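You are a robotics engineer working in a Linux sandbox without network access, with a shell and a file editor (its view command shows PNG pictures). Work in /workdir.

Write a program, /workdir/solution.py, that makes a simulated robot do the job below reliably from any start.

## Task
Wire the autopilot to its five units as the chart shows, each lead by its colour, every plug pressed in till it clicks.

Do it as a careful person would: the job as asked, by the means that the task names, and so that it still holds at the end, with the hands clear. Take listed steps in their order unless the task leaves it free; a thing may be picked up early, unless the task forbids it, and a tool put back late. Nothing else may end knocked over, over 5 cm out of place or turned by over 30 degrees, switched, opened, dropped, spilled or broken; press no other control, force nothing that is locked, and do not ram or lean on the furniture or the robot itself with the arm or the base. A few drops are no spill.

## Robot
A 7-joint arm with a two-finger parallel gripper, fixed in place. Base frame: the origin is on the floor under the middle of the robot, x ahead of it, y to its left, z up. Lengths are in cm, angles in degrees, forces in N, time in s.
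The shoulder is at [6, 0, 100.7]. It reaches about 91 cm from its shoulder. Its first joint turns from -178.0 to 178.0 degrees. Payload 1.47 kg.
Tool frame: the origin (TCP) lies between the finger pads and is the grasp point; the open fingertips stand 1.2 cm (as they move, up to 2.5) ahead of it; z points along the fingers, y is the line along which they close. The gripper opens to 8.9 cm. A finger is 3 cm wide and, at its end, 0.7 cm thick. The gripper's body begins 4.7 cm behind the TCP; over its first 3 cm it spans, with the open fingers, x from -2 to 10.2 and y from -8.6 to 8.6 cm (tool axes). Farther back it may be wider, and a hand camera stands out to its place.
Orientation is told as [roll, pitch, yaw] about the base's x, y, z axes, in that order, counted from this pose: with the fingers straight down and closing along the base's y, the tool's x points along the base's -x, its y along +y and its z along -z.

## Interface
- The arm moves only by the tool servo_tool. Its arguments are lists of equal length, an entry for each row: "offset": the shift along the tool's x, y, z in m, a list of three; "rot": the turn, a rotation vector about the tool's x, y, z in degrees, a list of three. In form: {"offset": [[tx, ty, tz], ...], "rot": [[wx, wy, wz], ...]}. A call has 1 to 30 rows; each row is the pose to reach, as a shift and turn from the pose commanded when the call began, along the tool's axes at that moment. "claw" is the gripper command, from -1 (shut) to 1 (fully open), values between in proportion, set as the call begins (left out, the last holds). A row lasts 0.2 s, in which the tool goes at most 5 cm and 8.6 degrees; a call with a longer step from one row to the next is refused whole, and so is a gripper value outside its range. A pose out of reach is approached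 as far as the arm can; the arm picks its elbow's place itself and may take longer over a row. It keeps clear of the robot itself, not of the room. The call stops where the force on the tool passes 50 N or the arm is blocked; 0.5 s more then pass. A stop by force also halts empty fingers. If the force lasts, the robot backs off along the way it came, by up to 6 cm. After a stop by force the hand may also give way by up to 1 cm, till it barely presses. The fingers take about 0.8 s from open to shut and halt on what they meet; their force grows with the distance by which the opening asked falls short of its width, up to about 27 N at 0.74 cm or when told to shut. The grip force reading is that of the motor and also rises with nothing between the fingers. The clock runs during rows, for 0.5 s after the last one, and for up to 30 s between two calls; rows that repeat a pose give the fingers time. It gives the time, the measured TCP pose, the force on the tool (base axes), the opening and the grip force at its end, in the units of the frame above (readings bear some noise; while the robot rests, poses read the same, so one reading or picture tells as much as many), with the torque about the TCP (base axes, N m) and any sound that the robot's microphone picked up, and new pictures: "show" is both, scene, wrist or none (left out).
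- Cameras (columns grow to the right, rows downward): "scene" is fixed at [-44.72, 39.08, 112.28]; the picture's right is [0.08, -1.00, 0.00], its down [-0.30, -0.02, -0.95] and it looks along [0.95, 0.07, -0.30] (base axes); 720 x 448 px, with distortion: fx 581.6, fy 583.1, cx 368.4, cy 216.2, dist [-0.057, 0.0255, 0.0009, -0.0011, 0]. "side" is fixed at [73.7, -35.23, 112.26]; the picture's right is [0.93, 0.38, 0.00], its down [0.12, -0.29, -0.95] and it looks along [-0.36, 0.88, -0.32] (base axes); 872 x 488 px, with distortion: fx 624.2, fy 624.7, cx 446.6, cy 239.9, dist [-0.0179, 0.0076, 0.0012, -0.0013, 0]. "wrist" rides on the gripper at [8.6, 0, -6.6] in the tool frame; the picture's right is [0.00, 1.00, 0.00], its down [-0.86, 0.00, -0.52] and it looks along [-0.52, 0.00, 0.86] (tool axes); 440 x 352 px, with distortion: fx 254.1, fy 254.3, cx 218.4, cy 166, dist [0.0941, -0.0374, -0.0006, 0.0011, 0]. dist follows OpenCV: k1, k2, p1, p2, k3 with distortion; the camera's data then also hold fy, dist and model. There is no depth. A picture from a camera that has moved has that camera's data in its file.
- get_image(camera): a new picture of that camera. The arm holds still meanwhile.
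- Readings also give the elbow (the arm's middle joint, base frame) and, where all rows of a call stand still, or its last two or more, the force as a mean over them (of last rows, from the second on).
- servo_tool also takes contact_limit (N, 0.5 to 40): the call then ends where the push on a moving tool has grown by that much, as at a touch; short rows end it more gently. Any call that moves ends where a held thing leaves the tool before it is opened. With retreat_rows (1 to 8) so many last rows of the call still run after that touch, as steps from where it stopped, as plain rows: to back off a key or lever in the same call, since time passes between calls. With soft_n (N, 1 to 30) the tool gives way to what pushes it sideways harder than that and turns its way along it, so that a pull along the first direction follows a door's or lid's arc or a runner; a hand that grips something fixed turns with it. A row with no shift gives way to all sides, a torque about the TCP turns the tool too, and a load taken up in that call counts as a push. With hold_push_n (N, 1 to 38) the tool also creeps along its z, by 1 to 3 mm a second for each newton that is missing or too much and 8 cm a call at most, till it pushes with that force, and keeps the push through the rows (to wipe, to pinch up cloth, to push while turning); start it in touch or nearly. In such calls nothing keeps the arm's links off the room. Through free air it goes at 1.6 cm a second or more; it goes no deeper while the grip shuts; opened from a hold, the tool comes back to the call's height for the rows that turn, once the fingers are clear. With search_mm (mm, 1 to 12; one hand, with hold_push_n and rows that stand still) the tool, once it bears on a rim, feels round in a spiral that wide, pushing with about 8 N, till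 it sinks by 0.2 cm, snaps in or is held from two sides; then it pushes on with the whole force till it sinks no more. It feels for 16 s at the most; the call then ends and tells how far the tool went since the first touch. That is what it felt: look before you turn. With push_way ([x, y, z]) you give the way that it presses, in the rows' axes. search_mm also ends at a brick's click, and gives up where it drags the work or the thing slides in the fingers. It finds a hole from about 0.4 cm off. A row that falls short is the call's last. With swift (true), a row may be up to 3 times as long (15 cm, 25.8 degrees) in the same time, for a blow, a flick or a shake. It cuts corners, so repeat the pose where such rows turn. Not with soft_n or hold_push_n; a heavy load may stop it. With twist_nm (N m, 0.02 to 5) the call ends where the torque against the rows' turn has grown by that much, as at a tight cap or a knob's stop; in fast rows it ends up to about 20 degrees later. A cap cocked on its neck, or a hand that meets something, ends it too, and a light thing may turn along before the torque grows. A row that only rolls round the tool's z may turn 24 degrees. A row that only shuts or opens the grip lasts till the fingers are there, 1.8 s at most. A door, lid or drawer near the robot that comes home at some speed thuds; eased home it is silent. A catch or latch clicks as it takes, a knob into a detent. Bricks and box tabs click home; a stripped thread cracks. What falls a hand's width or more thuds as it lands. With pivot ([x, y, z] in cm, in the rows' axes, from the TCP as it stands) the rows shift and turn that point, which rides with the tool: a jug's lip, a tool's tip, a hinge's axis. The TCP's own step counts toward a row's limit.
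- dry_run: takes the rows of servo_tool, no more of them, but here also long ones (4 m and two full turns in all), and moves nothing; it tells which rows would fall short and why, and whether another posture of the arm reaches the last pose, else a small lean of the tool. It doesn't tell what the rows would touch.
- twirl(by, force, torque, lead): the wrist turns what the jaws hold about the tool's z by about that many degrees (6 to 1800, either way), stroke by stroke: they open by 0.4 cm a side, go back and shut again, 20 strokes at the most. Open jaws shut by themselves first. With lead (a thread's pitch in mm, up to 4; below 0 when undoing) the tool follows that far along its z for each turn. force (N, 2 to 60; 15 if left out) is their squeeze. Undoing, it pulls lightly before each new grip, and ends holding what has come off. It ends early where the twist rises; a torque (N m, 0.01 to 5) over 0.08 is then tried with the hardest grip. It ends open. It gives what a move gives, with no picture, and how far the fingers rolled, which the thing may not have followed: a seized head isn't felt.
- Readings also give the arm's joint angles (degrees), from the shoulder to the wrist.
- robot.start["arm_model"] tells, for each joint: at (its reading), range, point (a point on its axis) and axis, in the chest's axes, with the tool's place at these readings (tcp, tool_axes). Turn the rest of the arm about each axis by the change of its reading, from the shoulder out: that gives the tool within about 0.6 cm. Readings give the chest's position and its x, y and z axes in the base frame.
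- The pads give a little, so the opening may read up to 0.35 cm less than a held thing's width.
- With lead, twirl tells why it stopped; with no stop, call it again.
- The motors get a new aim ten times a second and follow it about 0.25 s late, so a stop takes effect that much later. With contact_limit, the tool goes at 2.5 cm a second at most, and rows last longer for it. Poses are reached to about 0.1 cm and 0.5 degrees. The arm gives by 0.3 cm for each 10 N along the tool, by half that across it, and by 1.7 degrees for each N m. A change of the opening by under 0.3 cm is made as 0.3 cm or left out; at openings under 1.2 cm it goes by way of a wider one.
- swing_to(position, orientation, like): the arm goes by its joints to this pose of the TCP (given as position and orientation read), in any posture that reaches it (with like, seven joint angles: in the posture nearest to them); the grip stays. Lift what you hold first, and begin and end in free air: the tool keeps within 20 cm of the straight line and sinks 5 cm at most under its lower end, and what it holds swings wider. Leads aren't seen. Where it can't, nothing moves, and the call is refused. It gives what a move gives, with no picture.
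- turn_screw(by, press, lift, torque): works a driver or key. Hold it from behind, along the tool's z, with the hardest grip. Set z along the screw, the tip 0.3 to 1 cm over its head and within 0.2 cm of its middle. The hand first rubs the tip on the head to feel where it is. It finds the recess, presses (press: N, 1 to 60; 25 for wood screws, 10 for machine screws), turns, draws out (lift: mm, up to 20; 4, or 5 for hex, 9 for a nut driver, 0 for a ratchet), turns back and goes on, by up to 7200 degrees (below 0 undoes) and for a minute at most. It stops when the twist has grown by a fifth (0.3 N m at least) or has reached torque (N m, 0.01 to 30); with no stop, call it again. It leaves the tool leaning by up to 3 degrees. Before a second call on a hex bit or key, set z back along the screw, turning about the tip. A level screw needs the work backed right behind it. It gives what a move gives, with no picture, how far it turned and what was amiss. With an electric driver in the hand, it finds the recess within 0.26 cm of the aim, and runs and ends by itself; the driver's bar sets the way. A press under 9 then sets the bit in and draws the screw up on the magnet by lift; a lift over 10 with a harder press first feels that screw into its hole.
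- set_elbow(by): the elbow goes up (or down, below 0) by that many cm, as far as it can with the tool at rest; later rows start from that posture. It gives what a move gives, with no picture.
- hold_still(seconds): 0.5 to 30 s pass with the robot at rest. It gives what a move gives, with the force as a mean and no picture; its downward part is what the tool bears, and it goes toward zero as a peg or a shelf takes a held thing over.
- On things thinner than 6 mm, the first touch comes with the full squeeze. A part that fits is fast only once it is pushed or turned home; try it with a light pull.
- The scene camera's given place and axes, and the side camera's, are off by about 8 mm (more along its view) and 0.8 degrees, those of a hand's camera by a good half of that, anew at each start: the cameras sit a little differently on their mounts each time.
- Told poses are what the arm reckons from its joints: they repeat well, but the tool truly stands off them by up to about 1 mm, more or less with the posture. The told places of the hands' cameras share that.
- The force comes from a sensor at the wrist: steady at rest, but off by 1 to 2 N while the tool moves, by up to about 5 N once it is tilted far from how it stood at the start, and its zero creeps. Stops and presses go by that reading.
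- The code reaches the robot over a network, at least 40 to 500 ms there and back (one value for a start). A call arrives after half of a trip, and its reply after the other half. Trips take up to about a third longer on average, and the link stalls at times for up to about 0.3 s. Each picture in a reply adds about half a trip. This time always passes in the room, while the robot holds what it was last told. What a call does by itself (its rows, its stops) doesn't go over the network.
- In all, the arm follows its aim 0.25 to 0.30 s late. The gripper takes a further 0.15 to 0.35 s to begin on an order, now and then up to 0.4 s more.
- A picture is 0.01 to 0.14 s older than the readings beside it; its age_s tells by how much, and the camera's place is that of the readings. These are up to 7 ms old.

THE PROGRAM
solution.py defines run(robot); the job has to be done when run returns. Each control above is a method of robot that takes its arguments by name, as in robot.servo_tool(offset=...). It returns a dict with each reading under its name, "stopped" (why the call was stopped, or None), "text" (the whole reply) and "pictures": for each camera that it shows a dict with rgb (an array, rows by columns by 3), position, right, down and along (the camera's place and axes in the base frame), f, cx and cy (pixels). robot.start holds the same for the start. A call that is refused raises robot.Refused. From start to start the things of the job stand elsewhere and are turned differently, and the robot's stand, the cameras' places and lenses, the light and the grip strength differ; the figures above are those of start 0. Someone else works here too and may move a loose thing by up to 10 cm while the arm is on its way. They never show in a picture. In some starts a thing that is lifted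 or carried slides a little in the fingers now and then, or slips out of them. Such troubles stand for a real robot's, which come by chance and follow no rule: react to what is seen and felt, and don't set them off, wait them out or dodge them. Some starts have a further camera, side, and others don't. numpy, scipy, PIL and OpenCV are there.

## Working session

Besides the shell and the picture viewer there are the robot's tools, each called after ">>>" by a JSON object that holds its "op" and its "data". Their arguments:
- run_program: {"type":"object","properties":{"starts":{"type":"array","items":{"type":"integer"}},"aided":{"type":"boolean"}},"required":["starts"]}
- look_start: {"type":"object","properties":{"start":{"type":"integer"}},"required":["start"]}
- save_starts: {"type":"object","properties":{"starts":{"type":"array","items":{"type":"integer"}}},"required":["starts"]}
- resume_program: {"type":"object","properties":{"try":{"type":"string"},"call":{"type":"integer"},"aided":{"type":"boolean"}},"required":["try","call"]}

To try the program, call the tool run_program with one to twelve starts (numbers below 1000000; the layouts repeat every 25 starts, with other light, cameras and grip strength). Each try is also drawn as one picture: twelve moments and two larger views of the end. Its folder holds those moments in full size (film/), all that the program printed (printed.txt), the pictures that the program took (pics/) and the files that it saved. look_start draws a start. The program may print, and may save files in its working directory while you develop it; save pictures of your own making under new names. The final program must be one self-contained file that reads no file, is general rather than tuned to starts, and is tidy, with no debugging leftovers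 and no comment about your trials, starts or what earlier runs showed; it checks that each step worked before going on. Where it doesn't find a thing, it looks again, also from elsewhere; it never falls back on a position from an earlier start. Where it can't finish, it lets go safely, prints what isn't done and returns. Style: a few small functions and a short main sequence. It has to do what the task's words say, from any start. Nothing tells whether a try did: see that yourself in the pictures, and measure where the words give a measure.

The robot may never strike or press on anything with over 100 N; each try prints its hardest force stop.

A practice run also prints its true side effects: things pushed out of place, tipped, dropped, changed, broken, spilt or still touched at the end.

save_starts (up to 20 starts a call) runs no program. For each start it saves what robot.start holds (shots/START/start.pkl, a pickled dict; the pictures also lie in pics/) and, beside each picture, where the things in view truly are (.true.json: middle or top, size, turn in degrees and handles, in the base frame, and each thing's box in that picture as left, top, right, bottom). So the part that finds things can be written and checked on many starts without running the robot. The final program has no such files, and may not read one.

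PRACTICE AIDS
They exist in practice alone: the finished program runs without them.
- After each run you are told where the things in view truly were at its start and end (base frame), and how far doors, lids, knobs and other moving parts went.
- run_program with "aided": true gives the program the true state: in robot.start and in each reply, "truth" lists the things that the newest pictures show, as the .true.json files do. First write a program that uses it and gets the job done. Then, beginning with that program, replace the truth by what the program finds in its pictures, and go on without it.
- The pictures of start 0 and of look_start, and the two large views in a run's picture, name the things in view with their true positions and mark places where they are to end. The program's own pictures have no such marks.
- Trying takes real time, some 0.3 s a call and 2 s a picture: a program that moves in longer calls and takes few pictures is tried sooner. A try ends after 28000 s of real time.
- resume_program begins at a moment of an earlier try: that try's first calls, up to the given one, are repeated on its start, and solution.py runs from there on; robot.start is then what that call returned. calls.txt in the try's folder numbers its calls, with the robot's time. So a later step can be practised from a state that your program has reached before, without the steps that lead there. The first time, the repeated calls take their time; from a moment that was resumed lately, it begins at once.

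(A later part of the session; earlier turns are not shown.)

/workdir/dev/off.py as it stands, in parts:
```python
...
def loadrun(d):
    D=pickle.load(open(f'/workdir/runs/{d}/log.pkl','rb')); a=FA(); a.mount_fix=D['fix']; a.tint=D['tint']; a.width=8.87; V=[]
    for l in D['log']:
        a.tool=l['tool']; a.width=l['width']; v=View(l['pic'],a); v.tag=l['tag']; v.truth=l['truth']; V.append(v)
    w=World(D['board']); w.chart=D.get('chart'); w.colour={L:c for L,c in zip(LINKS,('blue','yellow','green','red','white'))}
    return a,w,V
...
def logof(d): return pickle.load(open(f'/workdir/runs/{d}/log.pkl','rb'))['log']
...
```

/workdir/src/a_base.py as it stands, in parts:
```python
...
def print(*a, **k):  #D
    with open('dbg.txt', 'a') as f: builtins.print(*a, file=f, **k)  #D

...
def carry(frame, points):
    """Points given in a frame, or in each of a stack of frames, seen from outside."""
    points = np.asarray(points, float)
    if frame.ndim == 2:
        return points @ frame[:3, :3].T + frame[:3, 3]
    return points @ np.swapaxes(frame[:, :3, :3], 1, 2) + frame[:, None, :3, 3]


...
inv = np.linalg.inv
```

```bash
cd /workdir && cat src/e_see.py src/f_leads.py
```

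```text
# ---------------------------------------------------------------- pictures

class View:
    """A picture from the hand's camera and where it was taken."""

    def __init__(self, picture, arm):
        self.arm, self.rgb = arm, picture['rgb']
        self.told = pose(picture['position'], np.c_[picture['right'], picture['down'], picture['along']])
        self.focal = np.array([picture['f'], picture['fy']])
        self.centre, self.lens = np.array([picture['cx'], picture['cy']]), np.array(picture['dist'], float)
        self.tool, self.width, self.masks = arm.tool, arm.width, {}

    @property
    def camera(self):
        return self.told @ self.arm.mount_fix

    def pixels(self, points):
        seen = carry(inv(self.camera), points)
        x, y = np.moveaxis(np.clip(seen[..., :2] / np.maximum(seen[..., 2:], .5), -1.4, 1.4), -1, 0)
        k1, k2, p1, p2 = self.lens[:4]
        r = x * x + y * y
        k = 1 + k1 * r + k2 * r * r
        return np.stack([x * k + 2 * p1 * x * y + p2 * (r + 2 * x * x),
                         y * k + 2 * p2 * x * y + p1 * (r + 2 * y * y)], -1) * self.focal + self.centre

    def rays(self, pixels):
        flat = cv2.undistortPoints(((pixels - self.centre) / self.focal).reshape(-1, 1, 2), np.eye(3), self.lens)
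        return unit(np.c_[flat[:, 0], np.ones(len(flat))]) @ self.camera[:3, :3].T

    def on_level(self, pixels, z):
        rays, eye = self.rays(pixels), self.camera[:3, 3]
        return eye + rays * ((z - eye[2]) / rays[:, 2:])

    def read(self, image, points, outside=0.):
        """The image's values where the points show."""
        column, row = np.moveaxis(self.pixels(points), -1, 0)
        return ndimage.map_coordinates(image, [row, column], order=1, cval=outside, output=np.float32)

    def colours(self, points):
        return np.stack([self.read(channel, points, np.nan) for channel in np.moveaxis(self.rgb, -1, 0)], -1)

    def beside(self, things):
        """1 where the picture shows none of these things, each given by its corners."""
        image = np.ones(self.rgb.shape[:2], np.uint8)
        for corners in things:
            cv2.fillConvexPoly(image, cv2.convexHull(self.pixels(corners).astype(np.int32)), 0)
        return image

    @cached_property
    def free(self):
        """1 where the fingers do not hide the room."""
        parts = [part for side in (1, -1) for part in np.split(finger(self.width, side), [-4])]
        star = np.vstack([np.eye(3), -np.eye(3)])[:, None]
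        return self.beside(carry(self.tool, part[:, :3] + (part[:, 3:] + .45) * star).reshape(-1, 3) for part in parts)

    def mask(self, colour):
        """How much of this colour each pixel holds, from 0 to 1."""
        if colour not in self.masks:
            light = cv2.GaussianBlur(self.rgb / self.arm.tint, (0, 0), .5)
            total, grey = light.sum(2, keepdims=True), np.array(CHROMA['white'])
            tinge = (light - total * grey) / (total + .12)
            if colour == 'white':
                level = (light / grey).min(2) / 3
                around = cv2.medianBlur(np.uint8(np.clip(120 * level, 0, 255)), 61) / 120
                share = np.clip((level / np.maximum(around, .55) - 1.03) / .3, 0, 1)
                share *= np.clip((.04 - norm(cv2.blur(tinge, (3, 3)))) / .015, 0, 1)
            else:
                full = CHROMA[colour] - grey
                amount = tinge @ full / (full @ full)
                stray = norm(tinge - amount[..., None] * full) / norm(full)
                share = np.clip((amount - .2) / .5, 0, 1) * np.clip((.13 + .17 * amount - stray) / .08, 0, 1)
            self.masks[colour] = share.astype(np.float32)
        return self.masks[colour]


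# ---------------------------------------------------------------- the board and the chart

def guess_boards(view, table):
    """Board poses for the orange patches that have the autopilot's size."""
    orange = cv2.inRange(cv2.cvtColor(view.rgb, cv2.COLOR_RGB2HSV), (7, 150, 50), (19, 255, 255))
    _, labels, stats, _ = cv2.connectedComponentsWithStats(orange)
    for index in 1 + np.argsort(-stats[1:, 4])[:3]:
        points = view.on_level(np.argwhere(labels == index)[:, ::-1], table + 2.8)
        (x, y), size, angle = cv2.minAreaRect(points[:, :2].astype(np.float32))
        if 11 < max(size) < 16.5 and 7.5 < min(size) < 13:
            away = np.degrees(np.arctan2(y - SHOULDER[1], x - SHOULDER[0]))
            angle += 90 * (size[0] < size[1])
            yield pose((x, y, table)) @ turn(z=away - 90 + (angle - away) % 180 - 90)


def find_hole(view, frame, hole, reach):
    """The pixel of a socket's hole near the frame's origin: a dark patch with a rim. None if not plain."""
    fine, wide, deep = 30, hole[0], hole[1] or hole[0]
    a, b, n = int((wide / 2 + .35) * fine), int((deep / 2 + .35) * fine), int(reach * fine)
    x, y = abs(np.mgrid[-a:a + 1, -b:b + 1]) / fine
    edge = np.maximum(x - wide / 2, y - deep / 2) if hole[1] else np.hypot(x, y) - wide / 2
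    blur = .55 * norm(frame[:3, 3] - view.camera[:3, 3]) / view.focal[0]
    basis = np.linalg.qr(np.c_[np.ones(edge.size), ndtr(-edge / blur).ravel(), ndtr((.07 - edge) / blur).ravel()])[0]
    patch = carry(frame, grid(np.arange(-a - n, a + n + 1), np.arange(-b - n, b + n + 1), [0]) / fine)
    fitted = total = 0
    for channel in np.moveaxis(view.rgb, -1, 0):
        flat = view.read(channel, patch).reshape(2 * (a + n) + 1, -1)
        flat -= flat.mean()
        parts = [cv2.matchTemplate(flat, k.reshape(edge.shape).astype(np.float32), cv2.TM_CCORR) for k in basis.T]
        fitted += parts[1] ** 2 + parts[2] ** 2
        total += cv2.matchTemplate(flat * flat, np.ones(edge.shape, np.float32), cv2.TM_CCORR) - parts[0] ** 2
    score = fitted / (total + 12 * edge.size)
    i, j = np.unravel_index(score.argmax(), score.shape)
    if score[i, j] < .6 or not (0 < i < 2 * n and 0 < j < 2 * n):
        return None
    peak = [.5 * (s[0] - s[2]) / (s[0] - 2 * s[1] + s[2]) for s in (score[i - 1:i + 2, j], score[i, j - 1:j + 2])]
    return view.pixels(carry(frame, np.array([i - n + peak[0], j - n + peak[1], 0]) / fine))


def adjust(arm, board, views, reach):
    """Fits the board's pose and the camera's true seat on the hand to the holes seen."""
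    holes = [(view, socket, find_hole(view, board @ pose(socket), link.hole, reach))
             for view in views for link in LINKS for socket in link.sockets
             if view.read(view.free, carry(board, [socket]))[0] > .99]
    holes = [hole for hole in holes if hole[2] is not None]
    if len(holes) < 16:
        raise Trouble('the sockets were not found')

    def errors(v):
        arm.mount_fix = pose(v[:3]) @ turn(*v[3:6])
        moved = board @ pose(v[6:9]) @ turn(z=v[9])
        return np.concatenate([view.pixels(carry(moved, socket)) - pixel for view, socket, pixel in holes] + [v[:6] / 3])

    fit = least_squares(errors, np.zeros(10), loss='cauchy', f_scale=2.5 * reach).x
    return board @ pose(fit[6:9]) @ turn(z=fit[9]), np.median(abs(errors(fit)))


def measure_board(arm, guess):
    """Looks at the board from several sides and returns its exact pose."""
    world = World(guess)
    shots = ((0, 0, 8, 28), (0, 0, 35, 21), (-10, -70, 30, 21), (-10, 20, 10, 20), (-6, 80, 35, 22),
             (10, 70, 30, 21), (10, -20, 10, 20), (6, -80, 35, 22))
    views = [arm.look_at(world, carry(guess, (x, 0, 3)), world.front + side, slant, distance, 7)
             for x, side, slant, distance in shots]
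    views = [view for view in views if view]
    places = [seen[:3, 3] for view in views for seen in guess_boards(view, guess[2, 3])]
    guess = pose(np.median(places + [guess[:3, 3]], 0), guess[:3, :3])
    for reach in (1.8, .8, .3):
        guess, error = adjust(arm, guess, views, reach)
    if error > .6:
        raise Trouble('the sockets do not match the board')
    plate = carry(guess, grid((-10.5, -9, 9, 10.5), np.arange(-4, 11), [.6]))
    arm.tint = np.nanmedian(np.vstack([view.colours(plate) for view in views]), 0)
    print('board', len(views), error.round(2), arm.tint, guess[:3, 3])  #D
    return guess


def find_board(arm):
    """Sweeps the hand's camera over the bench till the board is found."""
    for bearing in (45, 75, 15, 105, -15, 45):
        try:
            arm.swing(np.array([bearing, -10, 0, 110, 0, 62, 0.]))
        except arm.robot.Refused:
            continue
        for guess in guess_boards(arm.look(), BENCH_HEIGHT):
            try:
                return World(measure_board(arm, guess))
            except Trouble as trouble:
                print('board', trouble)  #D
                arm.mount_fix = np.eye(4)
    raise Trouble('the board was not found')


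def fit_chart(world, view):
    """The chart's pose, how well its drawing matches, and how much of each colour each of its lines holds."""
    def on_face(points):
        return np.c_[np.array(points)[:, 0], np.zeros(len(points)), np.array(points)[:, 1]]

    rim = np.array([p for p in grid(*[np.linspace(-1, 1, 7)] * 2) if abs(p).max() == 1])
    inside, outside = (on_face(rim * (np.array([6.8, 5.8]) + margin) + (0, 12)) for margin in (-.5, .5))
    lines = [on_face(np.linspace(*link.line, 8)) for link in LINKS]
    orange = view.mask('paper orange')
    inked = np.max([view.mask(colour) for colour in COLOURS[:4]], 0) * (1 - orange)
    best = np.array([0, 22, 0.])
    for step, count in ((1.3, 15), (.5, 4), (.2, 4)):
        tries = best + grid(*[np.arange(-count, count + 1)] * 3) * step * (1, .7, 1.5)
        faces = np.tile(np.eye(4), (len(tries), 1, 1))
        faces[:, :3, :3], faces[:, :2, 3] = spin(np.radians(tries[:, 2]), 2), tries[:, :2]
        faces = world.board @ faces @ turn(x=-CHART_LEAN)
        score = sum(sign * view.read(cv2.GaussianBlur(image, (0, 0), 3 * step), carry(faces, points)).mean(1)
                    for sign, image, points in ((1, orange, inside), (-1, orange, outside), (1, inked, np.vstack(lines))))
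        best, face = tries[score.argmax()], faces[score.argmax()]
    shares = [[view.read(view.mask(colour), carry(face, line)).mean() for colour in COLOURS] for line in lines]
    return face, score.max(), np.array(shares)


def read_chart(arm, world):
    """Finds where the chart stands and which colour it gives to each unit."""
    for x, side, distance in ((2, 0, 40), (-8, 25, 44), (12, -25, 44), (2, 0, 48)):
        view = arm.look_at(world, carry(world.board, (x, 22, 12)), world.front + side, 55, distance)
        if view:
            face, score, shares = fit_chart(world, view)
            links, colours = linear_sum_assignment(-shares)
            if score > .8 and np.sort(shares[links, colours])[1] > .4:
                world.chart, world.colour = face, {link: COLOURS[c] for link, c in zip(LINKS, colours)}
                return
    raise Trouble('the chart could not be read')


# ---------------------------------------------------------------- the leads

def plug_parts(link, across):
    """The corners of a plug's body, of its strain relief with the start of the cord, and of its pin."""
    def ring(radius, z):
        return [(*(radius * heading(a))[:2], z) for a in range(0, 360, 30)]

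    wide, thick = link.body
    if thick:
        body = grid((-.5, .5), (-.5, .5), (0, -1)) * (wide + thick - across, across, BODY)
        pin = grid((-.5, .5), (-.5, .5), (0, 1)) * (*np.roll(link.hole, int(across == wide)) - .08, link.pin)
    else:
        body = np.array(ring(wide / 2, 0) + ring(wide / 2, -BODY))
        pin = np.array(ring(link.hole[0] / 2 - .03, 0) + ring(link.hole[0] / 2 - .03, link.pin))
    return body, np.array(ring(.37, -BODY) + ring(.25, -BODY - RELIEF) + ring(.18, -BODY - RELIEF - .4)), pin


class Outline:
    """Compares a plug's outline at any pose with the colour that the pictures show round one place."""

    def __init__(self, views, colour, link, middle, across=None):
        self.parts, self.windows = plug_parts(link, across or link.body[0]), []
        for view in views:
            size = view.focal[0] / carry(inv(view.camera), middle)[2]
            steps = np.arange(-int(3 * size), int(3 * size) + 1, 1 + int(size / 14))
            pixels = grid(steps, steps)
            pixels = (pixels[norm(pixels) < 3 * size] + view.pixels(middle)).astype(int)
            pixels = pixels[((pixels >= 0) & (pixels < view.rgb.shape[1::-1])).all(1)]
            pixels = pixels[view.free[pixels[:, 1], pixels[:, 0]] > 0]
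            if len(pixels) > .35 * len(steps) ** 2:
                self.windows.append((view, np.float32(pixels), view.mask(colour)[pixels[:, 1], pixels[:, 0]], size))

    def distances(self, plug):
        """For each picture, how far each pixel lies outside the plug's outline, in cm."""
        for view, pixels, _, size in self.windows:
            nearest = []
            for part in self.parts:
                corners = cv2.convexHull(np.float32(view.pixels(carry(plug, part))))[:, 0]
                normals = unit((np.roll(corners, -1, 0) - corners)[:, ::-1] * np.float32((1, -1)))
                nearest.append((normals @ pixels.T - (normals * corners).sum(1)[:, None]).max(0))
            outside = np.minimum(*nearest[:2])
            pin_in_front = (view.camera[:3, 3] - plug[:3, 3]) @ plug[:3, 2] > 0
            yield (np.maximum(outside, -nearest[2]) if pin_in_front else outside) / size

    def errors(self, plug, blur=.07):
        return np.concatenate([np.clip(.5 - outside / (3 * blur), 0, 1) - window[2]
                               for outside, window in zip(self.distances(plug), self.windows)])

    def match(self, plug, strictness=1):
        """Near 1 where the colour fills the outline and, as strictly as asked, keeps inside it."""
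        def share(values):
            return values.sum() / max(len(values), 1)

        return np.mean([share(colour[outside < -.08]) - strictness * share(colour[abs(outside - .25) < .13])
                        for outside, (_, _, colour, _) in zip(self.distances(plug), self.windows)])

    def fit(self, plug, stiffness, blurs=(.2, .07)):
        """The best pose near this one. stiffness: how firmly each of its shifts and turns is held."""
        def moved(v):
            return plug @ pose(v[:3] - UP * BODY / 2) @ turn(*v[3:] * 30) @ pose(UP * BODY / 2)

        v = np.zeros(6)
        for blur in blurs:
            v = least_squares(lambda u: np.r_[self.errors(moved(u - 1), blur), (u - 1) * stiffness], v + 1,
                              diff_step=.01, max_nfev=10, xtol=2e-3, ftol=1e-4).x - 1
        return moved(v)


def carve(world, views, colour, centre):
    """The points round the centre that show this colour in every picture, and how strongly."""
    def agreed(points, spread):
        seen = np.array([view.read(np.where(telling, cv2.dilate(view.mask(colour), np.ones((spread,) * 2)), np.nan),
                                   points, np.nan) for view, telling in zip(views, tellings)])
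        return np.where(np.isfinite(seen).sum(0) >= 3, np.nan_to_num(seen, nan=1).min(0), 0)

    paper = carry(world.chart, grid((-.52, .52), [0], (0, 1.02)) * (CHART_WIDTH, 0, CHART_HEIGHT))
    tellings = [view.free & view.beside([paper] * (colour == 'white')) for view in views]
    cells = carry(pose((*centre[:2], world.board[2, 3])), grid(*[np.arange(-REGION, REGION)] * 2, np.arange(19)) + .5)
    cells = cells[agreed(cells, 15) > .4]
    points = (cells[:, None] + grid(*[(-.375, -.125, .125, .375)] * 3)).reshape(-1, 3)
    points = points[agreed(points, 3) > .4]
    points = points[world.gap(points) > np.where(world.height(points) > 7, .8, .2)]
    return points, agreed(points, 1)


def settled(world, outline, link, plug):
    """The plug laid exactly level, flat or on edge, if the pictures show it nearly so."""
    along, middle = unit(plug[:3, 2] * (1, 1, 0)), carry(plug, -UP * BODY / 2)
    above = world.height(middle) - world.ground(middle)
    if abs(plug[2, 2]) > .16 or abs(above - .75) > .45:
        return plug
    flat = aimed(middle + along * BODY / 2 + (.6 - above) * UP, along, UP)
    if not link.body[1]:
        level = outline.fit(flat, LEVEL, [.07])
        return level if outline.match(level) > outline.match(plug) - .1 else plug
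    poses = [outline.fit(flat, LEVEL, [.07]),
             outline.fit(raised(flat, .25) @ turn(z=90), LEVEL[[1, 0, 2, 4, 3, 5]], [.07]), plug]
    return poses[np.argmax([outline.match(p) for p in poses] + np.array([.04, .04, 0]))]


def best_fit(world, outline, link, middle):
    """The plug's pose round a place, tried from several beginnings and the other way round."""
    def misfit(plug):
        sunk = -world.room(carry(plug, np.vstack(outline.parts))).min()
        return norm(outline.errors(plug)) * (1 + excess(sunk - .15))

    starts = [min((pose(middle) @ turn(z=yaw) @ turn(y=dip) @ aimed((1.1, 0, 0), (1, 0, 0), UP)
                   for yaw in range(0, 360, 20)), key=lambda plug: norm(outline.errors(plug, .2))) for dip in (0, 35, 75)]
    starts.append(starts[0] @ pose(-2.2 * UP) @ turn(x=180))
    rolls = (0, 60, 120) if link.body[1] else (0,)
    return min((outline.fit(start @ turn(z=roll), .3) for start in starts for roll in rolls), key=misfit)


def find_plugs(world, views, link, points, strength):
    """The poses of the lead's loose plugs, fitted to the thick places of its cloud."""
    if len(points) < 50:
        return []
    tree, plugs = cKDTree(points), []
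    bulk = np.array([strength[near].sum() for near in tree.query_ball_point(points, .8)])
    bulk[world.height(points) > 7] = 0
    for seated in world.seated:
        bulk[norm(points - world.socket(*seated) - 1.3 * UP) < 1.9] = 0
    for _ in range(6):
        if bulk.max() < 55 or len(plugs) == 2 - len(world.seats(link)):
            break
        near = tree.query_ball_point(points[bulk.argmax()], 1.3)
        middle = np.average(points[near], 0, bulk[near] ** 2)
        bulk[norm(points - middle) < 1.7] = 0
        outline = Outline(views, world.colour[link], link, middle)
        if len(outline.windows) < 3:
            continue
        plug = best_fit(world, outline, link, middle)
        FITS.append((link, 0, outline.match(plug), plug))  #D
        if outline.match(plug) > .62 and all(norm(plug[:3, 3] - other[:3, 3]) > 1 for other in plugs):
            plugs.append(settled(world, outline, link, plug))
            bulk[norm(points - carry(plug, -UP * 1.6)) < 2] = 0
    return plugs
FITS = []  #D


def cord_of(points, plugs):
    """The part of a cloud that hangs together with these plugs, with their true shape in place of their blur."""
    if not plugs or not len(points):
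        return points
    bodies = carry(np.array(plugs), grid((-.3, .3), (-.5, 0, .5), np.arange(-BODY, .1, .2))).reshape(-1, 3)
    points = np.vstack([bodies, points])
    cells = np.int32(points - points.min(0))
    filled = np.zeros(cells.max(0) + 1, bool)
    filled[tuple(cells.T)] = True
    labels = ndimage.label(filled, np.ones((3, 3, 3)))[0][tuple(cells.T)]
    keep = np.isin(labels, labels[:len(bodies)]) & (cKDTree(bodies).query(points)[0] > 1.5)
    return np.vstack([bodies, points[keep]])


def showing(views, world, link, end):
    """The pictures in which the fingers hide neither this socket nor a plug in it."""
    points = world.socket(link, end) + grid((-1, 1), (-1, 1), (0, 2))
    return [view for view in views if view.read(view.free, points).min() > .99]


def check_seats(world, views):
    """Takes back each seated plug whose socket the pictures show open."""
    for link, end in list(world.seated):
        socket = world.board @ pose(link.sockets[end])
        holes = sum(find_hole(view, socket, link.hole, .3) is not None for view in showing(views, world, link, end))
        if holes: print('  UNSEATED' if holes > 1 else '  HOLE', f'{world.colour[link][0]}{end} {holes}')  #D
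        if holes > 1:
            world.seated.remove((link, end))
            world.expected[link] = socket[:3, 3]


def foot_edges(view, link, home, lifts):
    """For each lift of a seated plug, how sharply the picture changes across the near foot of its body."""
    eye = carry(inv(home), view.camera[:3, 3])
    ways = np.array([heading(np.degrees(np.arctan2(eye[1], eye[0])) + angle) for angle in range(-50, 51, 10)])
    size = (link.body[::-1] / (abs(ways[:, :2]) + 1e-9)).min(1, keepdims=True) if link.body[1] else link.body[0]
    foot = carry(home, ways * size / 2) + lifts[:, None, None] * UP
    above, below = view.colours(foot + .08 * UP), view.colours(foot - .08 * UP)
    return np.sqrt(norm(above - below) / (norm(above + below) + 30)).mean(1)


def find_lifted(arm, world):
    """Looks at the seated plugs from low down. For each lead that has one not right home: its end and its lift."""
    TAG[0] = 'inspect'  #D
    views = [arm.look_at(world, carry(world.board, (x, 1, 3)), world.front + side, 50, 25, 12)
             for x, sides in ((-9, (-120, -70, -25, 25, 70)), (9, (-70, -25, 25, 70, 120))) for side in sides]
    lifts, lifted = np.arange(-.2, 1, .02), {}
    out = []  #D
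    for link, end in world.seated:
        home = world.home(link, end)
        near = [view for view in showing(filter(None, views), world, link, end)
                if norm(view.camera[:3, 3] - home[:3, 3]) < 34]
        if len(near) > 1:
            edges = ndimage.gaussian_filter1d(np.mean([foot_edges(view, link, home, lifts) for view in near], 0), 2)
            out.append(f'{world.colour[link][0]}{end} {len(near)}/{lifts[edges.argmax()]:.2f}/{edges.max():.2f}')  #D
            if lifts[edges.argmax()] > SEATED:
                lifted[link] = end, lifts[edges.argmax()]
    print('  LIFTED' if lifted else '   lifts', len(list(filter(None, views))), *sorted(out))  #D
    return lifted


def renew(world, views, centre):
    """Replaces what is known of the leads round a place by what these pictures show."""
    def unseen(points):
        inside = abs(points - centre)[:, :2].max(1) < REGION - 1
        return ~inside | (np.sum([view.read(view.free, points) > .9 for view in views], 0) < 3)

    check_seats(world, views)
    for link in LINKS:
        points, strength = carve(world, views, world.colour[link], centre)
        found = find_plugs(world, views, link, points, strength)
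        kept = [plug for plug in world.loose[link] if unseen(carry(plug, [3 * UP, -5 * UP])).any()
                and all(norm(plug[:3, 3] - other[:3, 3]) > 1.5 for other in found)]
        world.loose[link] = (found + kept)[:2 - len(world.seats(link))]
        points = np.vstack([world.leads[link][unseen(world.leads[link])], points])
        world.leads[link] = cord_of(points, world.loose[link] + world.seats(link))


def survey(arm, world, centre):
    """Looks at a place from four sides and renews what is known of the leads there."""
    views, first = [], arm.random.uniform(-25, 25) + world.front
    centre = np.array([*centre[:2], world.board[2, 3] + 2])
    for side in (0, 90, 180, 270, 45, 315, 135, 225):
        for slant in (30, 16) if len(views) < 4 else ():
            view = arm.look_at(world, centre, first + side, slant, 33)
            if view:
                views.append(view)
                break
    if len(views) >= 3:
        LOG[-1]['centre'] = centre; LOG[-1]['n'] = len(views); LOG[-1]['before'] = snap(world)  #D
        renew(world, views, centre)
```

```bash
cd /workdir && cat src/g_plan.py; cat dev/t36.py; cat dev/off.py; cat sm.sh
```

```text
# ---------------------------------------------------------------- choosing grips and ways

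# plug: its pose as it lies; held: its pose in the tool's frame once gripped, y along the closing line;
# across: its size between the pads; bend: the side, along that y, to which its cord curves.
Grip = namedtuple('Grip', 'cost plug tool held opening across bend')
# The slopes at which a plug is gripped for plugging, by the camera's side: that of its cord, or of its pin.
SLOPES = {-1: (14, 19, 23, 28, 35, 43), 1: (55, 50, 60, 45)}


def fouling(cords, tool, width):
    """About how many cm of cord lie where the fingers go, and how many in the bulk of the hand."""
    local = carry(inv(tool), cords)
    local = local[norm(local - (0, 0, -5)) < 14]
    balls = hand_balls(width)
    balls = balls[balls[:, 3] > 0]
    fingers = (abs(local - (0, 0, .3)) < (1.6, width / 2 + .9, 2.3)).all(1)
    return np.array([fingers.sum(), (norm(local[:, None] - balls[:, :3]) < balls[:, 3]).any(1).sum()]) / 45


def plug_in_hand(slope, camera_side, depth):
    """A plug's pose in the tool's frame. slope: the fingers' angle off its normal, toward its pin;
    depth: how far the pads' lowest corner reaches past its axis. The pads end just behind its face."""
    cos, sin = np.cos(np.radians(slope)), np.sin(np.radians(slope))
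    tool = aimed((0, 0, 0), (-cos, 0, sin), camera_side * np.array([sin, 0, cos]))
    corners = carry(tool, [(-1.5, 0, TIP), (1.5, 0, TIP)])
    tool[:3, 3] = -depth - corners[:, 0].min(), 0, -FACE_CLEAR - corners[:, 2].max()
    return inv(tool)


def contact(slope, depth):
    """How much of the plug's length the pads bear on."""
    corner, tan = FACE_CLEAR + 3 * np.cos(np.radians(slope)), np.tan(np.radians(abs(slope) + .1))
    return min(corner + depth * tan, 2.3) - max(corner - depth / tan, FACE_CLEAR)


def grip_frames(link, plug):
    """The ways to set the closing line across a plug: the plug's frame turned so, and its size between the pads."""
    wide, thick = link.body
    if thick:
        frames = [(plug @ turn(z=roll), thick if roll % 180 else wide) for roll in range(0, 360, 90)]
    else:
        frames = [(aimed(plug[:3, 3], plug[:3, 2], UP + (1e-6, 0, 0)) @ turn(z=roll), wide) for roll in range(0, 360, 20)]
    return frames if plug[2, 2] < STANDING else [max(frames, key=lambda f: f[0][2, 0])]


def squared(tool, plug):
    """A plug's pose in the tool's frame once the jaws have centred and squared it."""
    local = inv(tool) @ plug
    x, _, z, middle = (local @ pose(-UP * BODY / 2))[:3].T * (1, 0, 1)
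    return aimed(middle + unit(z) * BODY / 2, z, x)


def grips(world, link, plug, loosely=False):
    """The grips on a plug that the hand has room for. loosely: also those that are only fit to move it."""
    own = carry(inv(plug), world.leads[link])
    cords = np.vstack([world.cords(link), world.leads[link][(norm(own[:, :2]) > 1.4) | (abs(own[:, 2] + 3) > 4.5)]])
    shapes = [(slope, side, 0, 0) for side in SLOPES for slope in SLOPES[side]]
    if loosely:
        shapes = list(product((-40, -20, 0, 20, 40), (1, -1), (0, -18, 18, -33, 33), (0, -16, 16)))
    depths = np.arange(1.3, -.2 if loosely else .42, -.04)
    for (slope, camera_side, skew, roll), (frame, across) in product(shapes, grip_frames(link, plug)):
        level = frame if plug[2, 2] < STANDING else aimed(plug[:3, 3], plug[:3, 2], UP)
        slanted = level @ pose(-UP * BODY / 2) @ turn(x=skew) @ turn(z=roll) @ pose(UP * BODY / 2)
        tools = slanted @ [pose((-depth, 0, 0)) for depth in depths] @ inv(plug_in_hand(slope, camera_side, 0))
        bend, found = np.clip(carry(inv(level), np.vstack([plug[:3, 3], world.leads[link]]))[:, 1].mean(), -1, 1), []
        for spare in (1.4, .7):
            opening = np.hypot(*link.body) + spare + abs(skew) / 25
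            fits = np.flatnonzero(world.hand_room(tools, opening) > .04)
            if not len(fits) or world.hand_room(tools[fits[0]] @ pose((0, 0, -APPROACH)), opening)[0] < 0:
                continue
            tool, depth = tools[fits[0]], depths[fits[0]]
            cost = (fouling(cords, tool, opening) @ (6, .5) + 1.4 - spare + (abs(skew) + abs(roll)) / 10
                    + 6 * excess(1.3 - contact(slope, max(depth, .3))) + excess(5 * (.55 - depth))
                    + sum(8 * excess(1 - norm(carry(old, -8 * UP) - carry(tool, -8 * UP)) / 5) for old in world.failed))
            found.append(Grip(cost, frame, tool, squared(tool, level), opening, across, bend))
        if found:
            grip = min(found, key=lambda grip: grip.cost)
            if (cost := grip.cost + world.ease(grip.tool)) < 50:
                yield grip._replace(cost=cost)


def seatings(world, link, end, held, across):
    """The tool's poses with the held plug home in its socket, each with its cost, the best first."""
    leans = range(-120, 121, 15) if not link.body[1] else (0, 180) if across == link.body[0] else (90, 270)
    cords, found = world.cords(link), []
    for lean in leans:
        tool = world.home(link, end, lean) @ inv(held)
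        way = np.array([tool, tool @ pose((0, 0, -APPROACH)), raised(tool, 6)])
        if world.hand_room(way, across + RELEASE).min() > 0:
            cost = world.ease(tool) + fouling(cords, tool, across + RELEASE) @ (2, .6) + excess(abs(lean) / 90)
            found.append((cost, tool))
    return sorted((seat for seat in found if seat[0] < 30), key=lambda seat: seat[0])


def usual_holds(world, link, end):
    """For each side of the camera, the first hold with which the hand has room at this socket."""
    holds = [[plug_in_hand(slope, side, .5) for slope in SLOPES[side]] for side in SLOPES]
    return [next((held for held in some if seatings(world, link, end, held, link.body[0])), some[0]) for some in holds]


def resting_places(world, link, end, plugs, costs):
    """Of some poses on the table, those where a plug can be gripped well for this socket, each with its cost,
    the best first. Those over a case are laid on its top."""
    around = carry(np.array(plugs), grid([0], (-3, 0, 3), (2, -1, -3.5)))
    ground = world.ground(around)
    around[..., 2] += ground
    local = carry(inv(world.board), around)
    cords = world.cords(link)
    cords = cKDTree(np.vstack([cords[world.height(cords) < 8], SHOULDER]))
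    among_cases = (abs(local[..., 0]).min(1) < 17) * np.where(ground.max(1) > 1, 5, 12)
    costs = (np.array(costs) + excess(2.6 - cords.query(around)[0].min(1)) + among_cases
             + excess(3.5 - world.gap(around + 3 * UP).min(1)) + 40 * np.ptp(ground, axis=1)
             + 9 * excess(-6 - local[..., 1].min(1)) + excess(abs(local[..., 0]).max(1) - 35))
    holds, found = usual_holds(world, link, end), []
    for index in np.argsort(costs)[:100]:
        plug = raised(plugs[index], ground[index].max())
        tools = plug @ inv(holds)
        ease = [world.ease(tool) for tool in tools] + 30 * excess(-world.hand_room(tools, 3.5))
        found.append((costs[index] + min(ease.min() + 2, ease.mean()), plug))
    return sorted((place for place in found if place[0] < 40), key=lambda place: place[0])


def places_round(world, link, end):
    """Where the loose plug may lie, pointing away, while the other is in this socket."""
    socket = world.socket(link, end)
    socket[2] = world.board[2, 3] + .6
    ways = [(heading(world.front + angle), far) for angle in range(0, 360, 10) for far in (9, 13, 16, 19)]
    return resting_places(world, link, 1 - end, [aimed(socket + far * way, way, UP) for way, far in ways],
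                          [((far - 15.5) / 4) ** 2 for _, far in ways])


def places_near(world, link, plug):
    """Where a plug that is hard to reach may be laid instead."""
    yaw = np.degrees(np.arctan2(plug[1, 2], plug[0, 2]))
    middle = np.array([*plug[:2, 3], world.board[2, 3] + .6])
    moves = grid(*[np.arange(-21, 22, 3)] * 2, (-80, -55, -30, 0, 30, 55, 80))
    plugs = [aimed(middle + (x, y, 0), heading(yaw + twist), UP) for x, y, twist in moves]
    far = [excess(norm((p[:3, 3] - 17 * p[:3, 2] - SHOULDER)[:2]) - 56) for p in plugs]
    return resting_places(world, link, 0, plugs, norm(moves * (.15, .15, .03)) + .3 * np.array(far))


def bringing(grip, tool, place):
    """The pose, turned as this one, that has the held plug at a place."""
    return pose(place - (tool @ grip.held)[:3, 3]) @ tool


def ways_by_landing(world, link, grip, seat, places):
    """The stops for a lead's first plug, each with its cost: the lead is hung over a place, the other plug is
    set down there, and the lead is drawn on to the socket. It lands best on the side to which its cord curves."""
    plug = seat @ grip.held
    side = grip.bend * plug[:3, 1]
    for (cost, place), tool in product(places, (seat, aimed((0, 0, 0), -UP, np.cross(UP, seat[:3, 1])))):
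        if fouling(carry(place, grid((0, 1.4), (-2, 0, 2), (0, -2, -4))), seat, grip.across + RELEASE).any():
            continue
        steep = -(tool @ grip.held)[2, 2]
        landing = place[:3, 3] + DRAG * (place[:3, 3] - plug[:3, 3]) * (1, 1, 0)
        hanging = 1.8 * side - 3.3 * (1 + np.sqrt(abs(1 - steep ** 2))) * plug[:3, 0] - (29.4 - 8.6 * steep) * UP
        touch = bringing(grip, tool, landing - hanging)
        lifted = between(raised(grip.tool, 10), raised(touch, 3))
        lifted = lifted[len(lifted) // 2]
        lifted[2, 3] = touch[2, 3] + 2
        cost += 10 * excess(.3 - side @ place[:3, 2]) + snagging(world, link, np.linspace(landing, plug[:3, 3] + 8 * UP, 20))
        yield cost, [raised(grip.tool, 10), lifted, raised(touch, 3), raised(touch, -1.5), raised(seat, 6)], place[:3, 3]


def snagging(world, link, points):
    """How much of the other leads is near these points, which the lead's cord will sweep."""
    cords = world.cords(link)
    return (cKDTree(points).query(cords[world.height(cords) > 2.5])[0] < 1.2).sum() / 45


def ways_on_tether(world, link, end, grip, seat):
    """The stops for a lead's second plug, round the seated one in front, behind or above, each with its cost."""
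    anchor, plug = world.socket(link, 1 - end) + (BODY + RELIEF) * UP, seat @ grip.held
    middle = ((grip.tool @ grip.held)[:3, 3] + plug[:3, 3]) / 2
    if norm(middle - plug[:3, 3]) < .6:
        yield 0, [], None
    for aside, height, cost in ((8, 13, 0), (-6, 14, 2), (0, 17, 3)):
        via = middle + aside * heading(world.front) + (height - world.height(middle)) * UP
        stops = [raised(grip.tool, height / 2), bringing(grip, seat, via), raised(seat, height - 6)]
        tails = carry(np.array(through([grip.tool] + stops)) @ grip.held, [-UP * (BODY + RELIEF)])[:, 0]
        yield cost + snagging(world, link, np.linspace(tails, anchor, 16).reshape(-1, 3)), stops, None


def winding(world, link, grip, tools):
    """How much a way strains a lead that is seated at one end: by going far, or by turning the hand into its cord."""
    if not world.seats(link):
        return 0
    plugs = np.array([grip.tool] + tools) @ grip.held
    away = carry(plugs, [-UP * (BODY + RELIEF)])[:, 0] - carry(world.seats(link)[0], -UP * (BODY + RELIEF))
    ahead = plugs[:, :3, 0] + plugs[:, :3, 2]
    angle = np.degrees(np.unwrap(np.angle((ahead @ (1, 1j, 0)) / (away @ (1, 1j, 0)))))
    if angle[0] * np.sign(grip.bend) > 130:
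        angle -= 360 * np.sign(grip.bend)
    length = norm(away) + abs(angle) / 50
    WIND[:] = abs(angle).max().round(), angle[[0, -1]].round(), length.max().round()  #D
    return (excess((abs(angle).max() - max(abs(angle[0]), 110)) / 13)
            + 3 * excess(length.max() - max(length[0] + 1, TETHER)))
WIND = []  #D


def best_run(world, link, plan, start):
    """The postures that take the hand through a plan, and their cost; None if there is no clear way."""
    grip, runs = plan.grip, []
    for long_way in (False, True):
        cost = winding(world, link, grip, through([grip.tool] + plan.stops, long_way)) + long_way
        tools = through((approach(grip) if start is None else []) + [grip.tool] + plan.stops, long_way)
        if cost < 40 and world.hand_room(np.array(tools), grip.across).min() > -.15:
            run = postures_along(world, tools, start)
            if run:
                runs.append((run[0], cost + run[1] / 3))
        if runs and runs[0][1] < 4:
            break
    return min(runs, key=lambda run: run[1], default=None)


def approach(grip):
    """The stops from high over a plug down to its grip."""
    ready = grip.tool @ pose((0, 0, -APPROACH))
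    inward = unit(SHOULDER - ready[:3, 3]) * (1, 1, 0) * np.clip(norm(SHOULDER - ready[:3, 3]) - 68, 0, 6)
    return [pose(11 * UP + inward) @ ready @ pose((0, 0, -3)), ready]


# stops: the way on from the grip; rest: where a loose plug will then lie; run: the postures on the way.
Plan = namedtuple('Plan', 'cost grip stops rest run')


def best_plan(world, link, options, start):
    """The best of the most promising plans for which the arm has a way.
    start: the arm's posture if it holds the plug already."""
    plans = []
    for plan in sorted((option for option in options if option.cost < 100), key=lambda option: option.cost)[:60]:
        if len(plans) >= 5 and (len(plans) == 12 or min(other.cost for other in plans) < plan.cost + 8):
            break
        if run := best_run(world, link, plan, start):
            plans.append(plan._replace(cost=plan.cost + run[1], run=run[0]))
    return min(plans, key=lambda plan: plan.cost, default=None)


def best_grips(world, link, loosely=False):
    return sorted((grip for plug in world.loose[link] for grip in grips(world, link, plug, loosely)),
                  key=lambda grip: grip.cost)


def plan_plugging(world, link, candidates, start=None):
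    """The best way to bring a plug over the lead's next socket with one of these grips."""
    end, options = world.open_end(link), []
    places = [] if world.seats(link) else places_round(world, link, end)[:8:2]
    for grip in candidates:
        for seat_cost, seat in seatings(world, link, end, grip.held, grip.across)[:3]:
            ways = ways_on_tether(world, link, end, grip, seat) if world.seats(link) else \
                ways_by_landing(world, link, grip, seat, places)
            options += [Plan(grip.cost + seat_cost + cost, grip, stops + [raised(seat, HOVER + link.pin)], rest, None)
                        for cost, stops, rest in ways]
    return best_plan(world, link, options, start)


def way_to_rest(world, grip, place):
    """The stops that lay the held plug down at a place."""
    tools = np.array([raised(place @ inv(grip.held), lift) for lift in np.arange(.05, 3, .1)])
    ends = grip.tool, tools[np.argmax(world.hand_room(tools, grip.opening) > .08)]
    height = world.ground(np.linspace(ends[0][:3, 3], ends[1][:3, 3], 20)).max() + 6
    return [raised(tool, max(height - world.height(tool[:3, 3]), 2)) for tool in ends] + [ends[1]]


def plan_moving(world, link, candidates, start=None):
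    """The best way to lay a plug where it is easier to grip, with one of these grips."""
    options, places = [], {}
    for grip in candidates:
        key = grip.plug.tobytes()
        if key not in places:
            places[key] = places_round(world, link, 1 - world.open_end(link)) if world.seats(link) else \
                places_near(world, link, grip.plug)
        for cost, place in places[key][:15]:
            stops = way_to_rest(world, grip, place)
            cost += grip.cost + world.ease(stops[-1]) + 50 * (world.hand_room(np.array(stops), grip.opening).min() < 0)
            options.append(Plan(cost, grip, stops, place[:3, 3], None))
    return best_plan(world, link, options, start)
import sys; sys.path.insert(0,'/workdir/dev')
from off import *
import lib
ims=[]
for a in sys.argv[1:]:
    d,n,li=a.split(':'); n=int(n); L=LINKS[int(li)]
    arm,w,V=loadrun(d); G=logof(d)
    i=next(i for i in range(n,len(G)) if 'centre' in G[i]); vs=V[i+1-G[i]['n']:i+1]; restore(w,G[i]['before'])
    T={tuple(t['centre']):t for v in vs for t in v.truth if t['name']==w.colour[L]+' plug'}
    t=[t for t in T.values() if all(norm(np.array(t['centre'])-s[:3,3]-UP*.7)>.6 for s in w.seats(L))][-1]; c=np.array(t['centre'])
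    P,s=carve(w,vs,w.colour[L],G[i]['centre']); FITS.clear(); f=find_plugs(w,vs,L,P,s)
    bulk=np.array([s[k].sum() for k in cKDTree(P).query_ball_point(P,.8)]); near=norm(P-c)<1.5
    builtins.print(a,i,'centre',carry(inv(w.board),G[i]['centre']),'true',carry(inv(w.board),c),t['tilt'],'near',near.sum(),'bulk',bulk[near].max() if near.any() else 0,[(round(m,2),carry(inv(w.board),p[:3,3]).round(1)) for _,_,m,p in FITS],len(f))
    ims+=tiles(vs[:4],L,w.colour[L],[p for _,_,m,p in FITS][:3],c,30,3)
mont(ims,8)
from lib import *
import glob
class FA: pass
def loadrun(d):
    D=pickle.load(open(f'/workdir/runs/{d}/log.pkl','rb')); a=FA(); a.mount_fix=D['fix']; a.tint=D['tint']; a.width=8.87; V=[]
    for l in D['log']:
        a.tool=l['tool']; a.width=l['width']; v=View(l['pic'],a); v.tag=l['tag']; v.truth=l['truth']; V.append(v)
    w=World(D['board']); w.chart=D.get('chart'); w.colour={L:c for L,c in zip(LINKS,('blue','yellow','green','red','white'))}
    return a,w,V
def mont(ims,nc,fn='/workdir/dev/v.png'):
    ims=[np.ascontiguousarray(i) for i in ims]
    while len(ims)%nc: ims.append(np.zeros_like(ims[0]))
    cv2.imwrite(fn,np.vstack([np.hstack(ims[i:i+nc]) for i in range(0,len(ims),nc)])[...,::-1])
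R14=[f'014_start{s}' for s in (101,103,105,108,110,111,113,115,116,119,121,124)]
RGB={'blue':(40,80,255),'yellow':(220,190,0),'green':(0,170,60),'red':(230,30,30),'white':(120,120,120)}
def draw(w,k=9,extra=()):
    top=np.full((int(42*k),int(100*k),3),255,np.uint8); side=np.full((int(22*k),int(100*k),3),255,np.uint8)
    T=lambda p:(int((p[0]+50)*k),int((28-p[1])*k)); S=lambda p:(int((p[0]+50)*k),int((21-p[2])*k))
    for x0,x1,y0,y1,h in CASES: cv2.rectangle(top,T((x0,y0)),T((x1,y1)),(0,0,0)); cv2.rectangle(side,S((x0,0,0)),S((x1,0,h)),(0,0,0))
    c=carry(inv(w.board)@w.chart,[(-21,0,0),(21,0,0)]); cv2.line(top,T(c[0]),T(c[1]),(0,0,0),2)
    for L in LINKS:
        for p in carry(inv(w.board),w.leads[L]): cv2.circle(top,T(p),1,RGB[w.colour[L]],-1); cv2.circle(side,S(p),1,RGB[w.colour[L]],-1)
        for pl in w.loose[L]:
            a,b=carry(inv(w.board)@pl,[(0,0,-2.6),(0,0,1)]); cv2.arrowedLine(top,T(a),T(b),(255,0,255),1); cv2.arrowedLine(side,S(a),S(b),(255,0,255),1)
    for p in extra: p=carry(inv(w.board),p); cv2.circle(top,T(p),2,(0,200,200),-1); cv2.circle(side,S(p),2,(0,200,200),-1)
    return np.vstack([top,side])
def restore(w,s):
    w.seated={(LINKS[i],e) for i,e in s['seated']}; w.leads={L:np.float64(p) for L,p in zip(LINKS,s['leads'])}; w.loose={L:list(p) for L,p in zip(LINKS,s['loose'])}
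def logof(d): return pickle.load(open(f'/workdir/runs/{d}/log.pkl','rb'))['log']
def tiles(vs,L,colour,plugs,mid,half=35,k=4):
    ims=[]
    for v in vs:
        u=v.pixels(mid).astype(int).clip(0,(439,351))
        for src in (v.rgb,np.repeat(v.mask(colour)[...,None]*255,3,2).astype(np.uint8)):
            im=cv2.resize(np.pad(src,((half,half),(half,half),(0,0)))[u[1]:u[1]+2*half,u[0]:u[0]+2*half],None,fx=k,fy=k,interpolation=cv2.INTER_CUBIC)
            for P,c in zip(plugs,((255,0,255),(0,255,255),(255,128,0))):
                for part in plug_parts(L,L.body[0]):
                    h=cv2.convexHull(np.float32((v.pixels(carry(P,part))-u+half+.5)*k)); cv2.polylines(im,[h.astype(np.int32)],True,c,1)
            ims.append(im)
    return ims
def world_at(s):
    w=World(s['board']); w.chart=s['chart']; w.colour=dict(zip(LINKS,('blue','yellow','green','red','white'))); restore(w,s['state']); return w,LINKS[s['li']]
#!/bin/bash
for d in /workdir/runs/$1_start*; do echo "== $(basename $d) $(tail -2 $d/dbg.txt | tr '\n' ' ') plans $(grep -c ' plan ' $d/dbg.txt)"; awk '/ plan /{p=substr($1,1,1) $2} /TROUBLE|HEARD|UNSEATED|LIFTED|HOLE|UNPLUG|FORCE|jammed|rise stopped|refused|Traceback|Error|Stopped/{k=($1=="TROUBLE")? $3" "$4" "$5" "$6 : ($1=="HEARD"||$1=="UNSEATED")? $1" "$2 : $1; c[p":"k]++} END{for(k in c) print k" x"c[k]}' $d/dbg.txt | sort | tr '\n' ';'; echo; done
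```

```bash
cd /workdir/dev && timeout 500 python3 t36.py 045_start200:74:2 045_start205:92:2; grep -h felt ../runs/045_start*/dbg.txt | wc -l; cat ../runs/045_start205/dbg.txt | cut -c1-170 | sed -n 20,90p
```

```text
045_start200:74:2 78 centre [30.51 10.51  2.  ] true [4.22 2.31 3.79] 90 near 0 bulk 0 [] 0
045_start205:92:2 96 centre [24.35  6.09  2.  ] true [4.44 2.57 3.76] 90 near 0 bulk 0 [] 0
138
   then c22 g4 a55B b-1 w1.7 at[0 8] y0 dip90 roll0 rest[0 0] y73
   HEARD pop 370.3
   hover 1.66 true[-0.1   0.03  0.29] tilt 1 vs 0
   felt [0.23 0.05]
   press 22 True [-0.06 -0.06 -1.16] 0.04
yellow 1 plan none move c24 g8 a45A b1 w1.7 at[ 0 -7] y-120 dip29 roll20 rest[2 0] y-80 t 439.6 n 41
   ready 0.89 0.92 [-0.   -0.16  0.25] true[ 0.09  0.07 -0.2 ] tilt 61 vs 60
   grip 1.73 [ 0.01 -0.   -0.03] true[0.08 0.01 0.09] tilt 57 vs 57
   put c22 g8 a45A b1 w1.7 at[ 0 -8] y-117 dip30 roll19 rest[2 0] y-80
   wind 7.0 [-7. -0.] 14.0
yellow 1 plan c31 g10 a45B b-1 w1.7 at[0 0] y-119 dip0 roll0 move none t 530.6 n 47
   ready 0.91 0.99 [ 0.   -0.09 -0.  ] true[ 0.16 -0.    0.18] tilt 90 vs 90
   grip 1.73 [ 0.02  0.03 -0.05] true[-0.04 -0.03  0.18] tilt 89 vs 90
   then c31 g10 a45B b-1 w1.7 at[0 0] y-117 dip0 roll0
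   wind 42.0 [-42.  -0.] 11.0
   hover 1.73 true[-0.01  0.02  0.14] tilt 1 vs 0
   felt [ 0.13 -0.64]
   press 22 True [-0.02  0.02 -0.69] 0.16
blue 0 plan c17 g4 a50B b1 w1.7 at[-29   4] y-6 dip-0 roll0 rest[-27  19] y-157 move none t 634.3 n 54
   ready 0.97 0.82 [ 0.    0.43 -0.1 ] true[-0.04  0.01  0.09] tilt 90 vs 90
   grip 1.66 [ 0.   -0.05  0.01] true[-0.04 -0.02  0.15] tilt 90 vs 90
   then c15 g4 a50B b1 w1.7 at[-30   4] y-9 dip-0 roll0 rest[-27  19] y25
   hover 1.73 true[-0.   -0.01  0.12] tilt 0 vs 0
   felt [ 0.05 -0.15]
   press 22 True [-0.09 -0.1  -0.86] 0.16
blue 1 plan none move c7 g5 a0A b-1 w1.2 at[-25  22] y135 dip-0 roll-0 rest[-27  19] y130 t 753.9 n 61
   ready 0.92 0.96 [-0.   -0.   -0.03] true[-0.09  0.02  0.11] tilt 90 vs 90
   grip 1.22 [ 0.    0.03 -0.05] true[0.01 0.07 0.24] tilt 92 vs 90
   put c7 g5 a0A b-1 w1.2 at[-25  22] y136 dip-0 roll-0 rest[-27  19] y130
   wind 37.0 [37. -0.] 19.0
blue 1 plan c10 g2 a45B b1 w1.2 at[-28  19] y137 dip1 roll27 move none t 822.1 n 67
   ready 0.96 0.98 [-0.    0.03  0.02] true[ 0.06 -0.02  0.07] tilt 90 vs 89
   grip 1.22 [-0.03  0.01 -0.03] true[-0.06  0.04  0.06] tilt 86 vs 89
   then c9 g2 a45B b1 w1.2 at[-28  19] y138 dip1 roll27
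   wind 99.0 [ 8. 13.] 17.0
   hover 1.22 true[-0.03  0.05  0.27] tilt 21 vs 0
   felt [0.26 0.04]
   press 22 False [ 0.05  0.01 -0.05] -0.63
   felt [ 0.26  0.04  0.04  0.04  0.04  0.11  0.12 -0.  ]
   press 22 False [ 0.01  0.   -0.07] -0.71
   felt [ 0.26  0.04  0.04  0.04  0.04  0.11  0.12 -0.   -0.   -0.   -0.   -0.  ]
   failed true[0.01 0.06 0.2 ] tilt 23 vs 0
  TROUBLE the plug did not click t 913.2
   put c5 g2 a45B b1 w1.2 at[-28  19] y138 dip1 roll27 rest[-31  14] y150
   wind 67.0 [13. -0.] 16.0
blue 1 plan c12 g3 a50B b1 w1.2 at[-30  15] y120 dip-0 roll0 move none t 964.6 n 75
   ready 0.96 1.0 [ 0.   -0.05 -0.01] true[ 0.01 -0.01  0.13] tilt 90 vs 90
   grip 1.22 [-0.03  0.04 -0.08] true[0.01 0.05 0.16] tilt 89 vs 90
   then c11 g3 a50B b1 w1.2 at[-30  15] y122 dip-0 roll0
   wind 102.0 [-30.  13.] 17.0
   hover 1.22 true[0.03 0.05 0.13] tilt 1 vs 0
   felt [ 0.06 -0.16]
   press 22 True [ 0.04  0.   -0.7 ] 0.02
green 0 plan c9 g0 a14A b1 w1.2 at[24 10] y-157 dip-0 roll-0 rest[34  5] y-14 move none t 1062.8 n 82
   ready 0.93 0.95 [ 0.   -0.08 -0.19] true[-0.04 -0.01  0.23] tilt 90 vs 90
   grip 1.22 [ 0.03 -0.01 -0.02] true[-0.04 -0.04  0.23] tilt 90 vs 90
   then c9 g0 a14A b1 w1.2 at[24 10] y-156 dip-0 roll-0 rest[34  5] y-34
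   hover 1.12 true[-0.13  0.05  0.31] tilt 1 vs 0
   felt [ 0.22 -0.62]
   press 22 True [ 0.06 -0.11 -1.11] 0.55
green 1 plan c7 g0 a55B b0 w1.2 at[24  6] y1 dip24 roll0 move none t 1169.3 n 89
   ready 0.96 0.99 [0.   0.03 0.09] true[ 0.03  0.03 -0.02] tilt 66 vs 66
   grip 1.12 [ 0.    0.04 -0.03] true[-0.39  0.05 -0.23] tilt 84 vs 66
   then c6 g0 a55B b0 w1.2 at[24  6] y1 dip24 roll0
   wind 107.0 [-11. 107.] 15.0
   hover 1.12 true[-0.44  0.01 -0.25] tilt 19 vs 0
   felt [-0.46 -0.51 -0.63]
   press 22 False [-0.15  0.92 -1.15] -0.08
   felt [-0.46 -0.51 -0.63 -0.63 -0.63 -0.63 -1.77]
   press 22 False [-0.08 -0.07  0.04] -0.26
   FORCE ol passed its  1260.2 [6. 1. 6.]
```

```bash
cd /workdir/dev && cat ../runs/045_start205/dbg.txt | cut -c1-170 | sed -n 90,112p; python3 - <<'E'
import sys; sys.path.insert(0,'/workdir/dev')
from off import *
for d,n in (('045_start200',74),('045_start205',92)):
    G=logof(d); a,w,V=loadrun(d)
    builtins.print(d,[(i,carry(inv(w.board),G[i]['centre']).round().astype(int)[:2].tolist()) for i in range(n,min(n+45,len(G))) if 'centre' in G[i]])
E
```

```text
   FORCE ol passed its  1260.2 [6. 1. 6.]
   press 25 False [ 0.41 -0.67  0.27] -0.49
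   felt [-0.46 -0.51 -0.63 -0.63 -0.63 -0.63 -1.77 -1.77 -1.77 -1.77 -1.19]
   failed true[ 0.1  -0.49  0.26] tilt 85 vs 0
  TROUBLE the plug did not click t 1271.8
  TROUBLE no loose plug was found t 1426.4
  TROUBLE no loose plug was found t 1566.8
  TROUBLE no loose plug was found t 1701.2
  TROUBLE no loose plug was found t 1838.0
  TROUBLE no loose plug was found t 1978.4
  UNPLUG green 0
green 0 plan c8 g0 a60B b-0 w1.2 at[15  5] y0 dip90 roll0 rest[31 14] y-84 move none t 1978.4 n 213
   grip 1.22 [-0.07 -0.   -0.05] true[ 0.04 -0.02  0.04] tilt 0 vs 0
   then c6 g0 a60B b-0 w1.2 at[15  5] y0 dip90 roll0 rest[31 14] y76
   HEARD pop 2019.7
   hover 1.22 true[ 0.06 -0.   -0.01] tilt 0 vs 0
   felt [-0.01 -0.86]
   press 22 True [-0.04 -0.02 -0.69] 0.14
green 1 plan none move c2 g0 a0B b1 w1.2 at[25 11] y-40 dip-0 roll0 rest[31 14] y30 t 2092.6 n 219
   ready 0.96 0.99 [-0.    0.01  0.08] true[-0.04 -0.01  0.05] tilt 90 vs 90
   grip 1.15 [ 0.02 -0.   -0.02] true[-0.04 -0.    0.05] tilt 90 vs 90
   put c2 g0 a0B b1 w1.2 at[25 11] y-40 dip-0 roll0 rest[31 14] y30
   wind 87.0 [-87.  -0.] 17.0
045_start200 [(78, [31, 11]), (82, [-30, 4]), (86, [30, 4]), (90, [0, 6]), (94, [-32, 18]), (98, [32, 18]), (102, [31, 11]), (106, [-30, 4]), (110, [30, 4]), (115, [4, 2])]
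045_start205 [(96, [24, 6]), (100, [-30, 4]), (104, [30, 4]), (108, [0, 6]), (112, [-32, 18]), (116, [32, 18]), (120, [24, 6]), (124, [-30, 4]), (128, [30, 4]), (132, [0, 6]), (136, [-32, 18])]
```

```bash
cd /workdir/dev && timeout 500 python3 t36.py 045_start200:87:2 045_start205:105:2 045_start205:129:2
```

```text
045_start200:87:2 90 centre [-0.  6.  2.] true [4.22 2.31 3.79] 90 near 78 bulk 24.528864 [] 0
045_start205:105:2 108 centre [-0.  6.  2.] true [4.44 2.57 3.76] 90 near 38 bulk 17.260244 [] 0
045_start205:129:2 132 centre [-0.  6.  2.] true [4.44 2.57 3.76] 90 near 37 bulk 23.191471 [] 0
```

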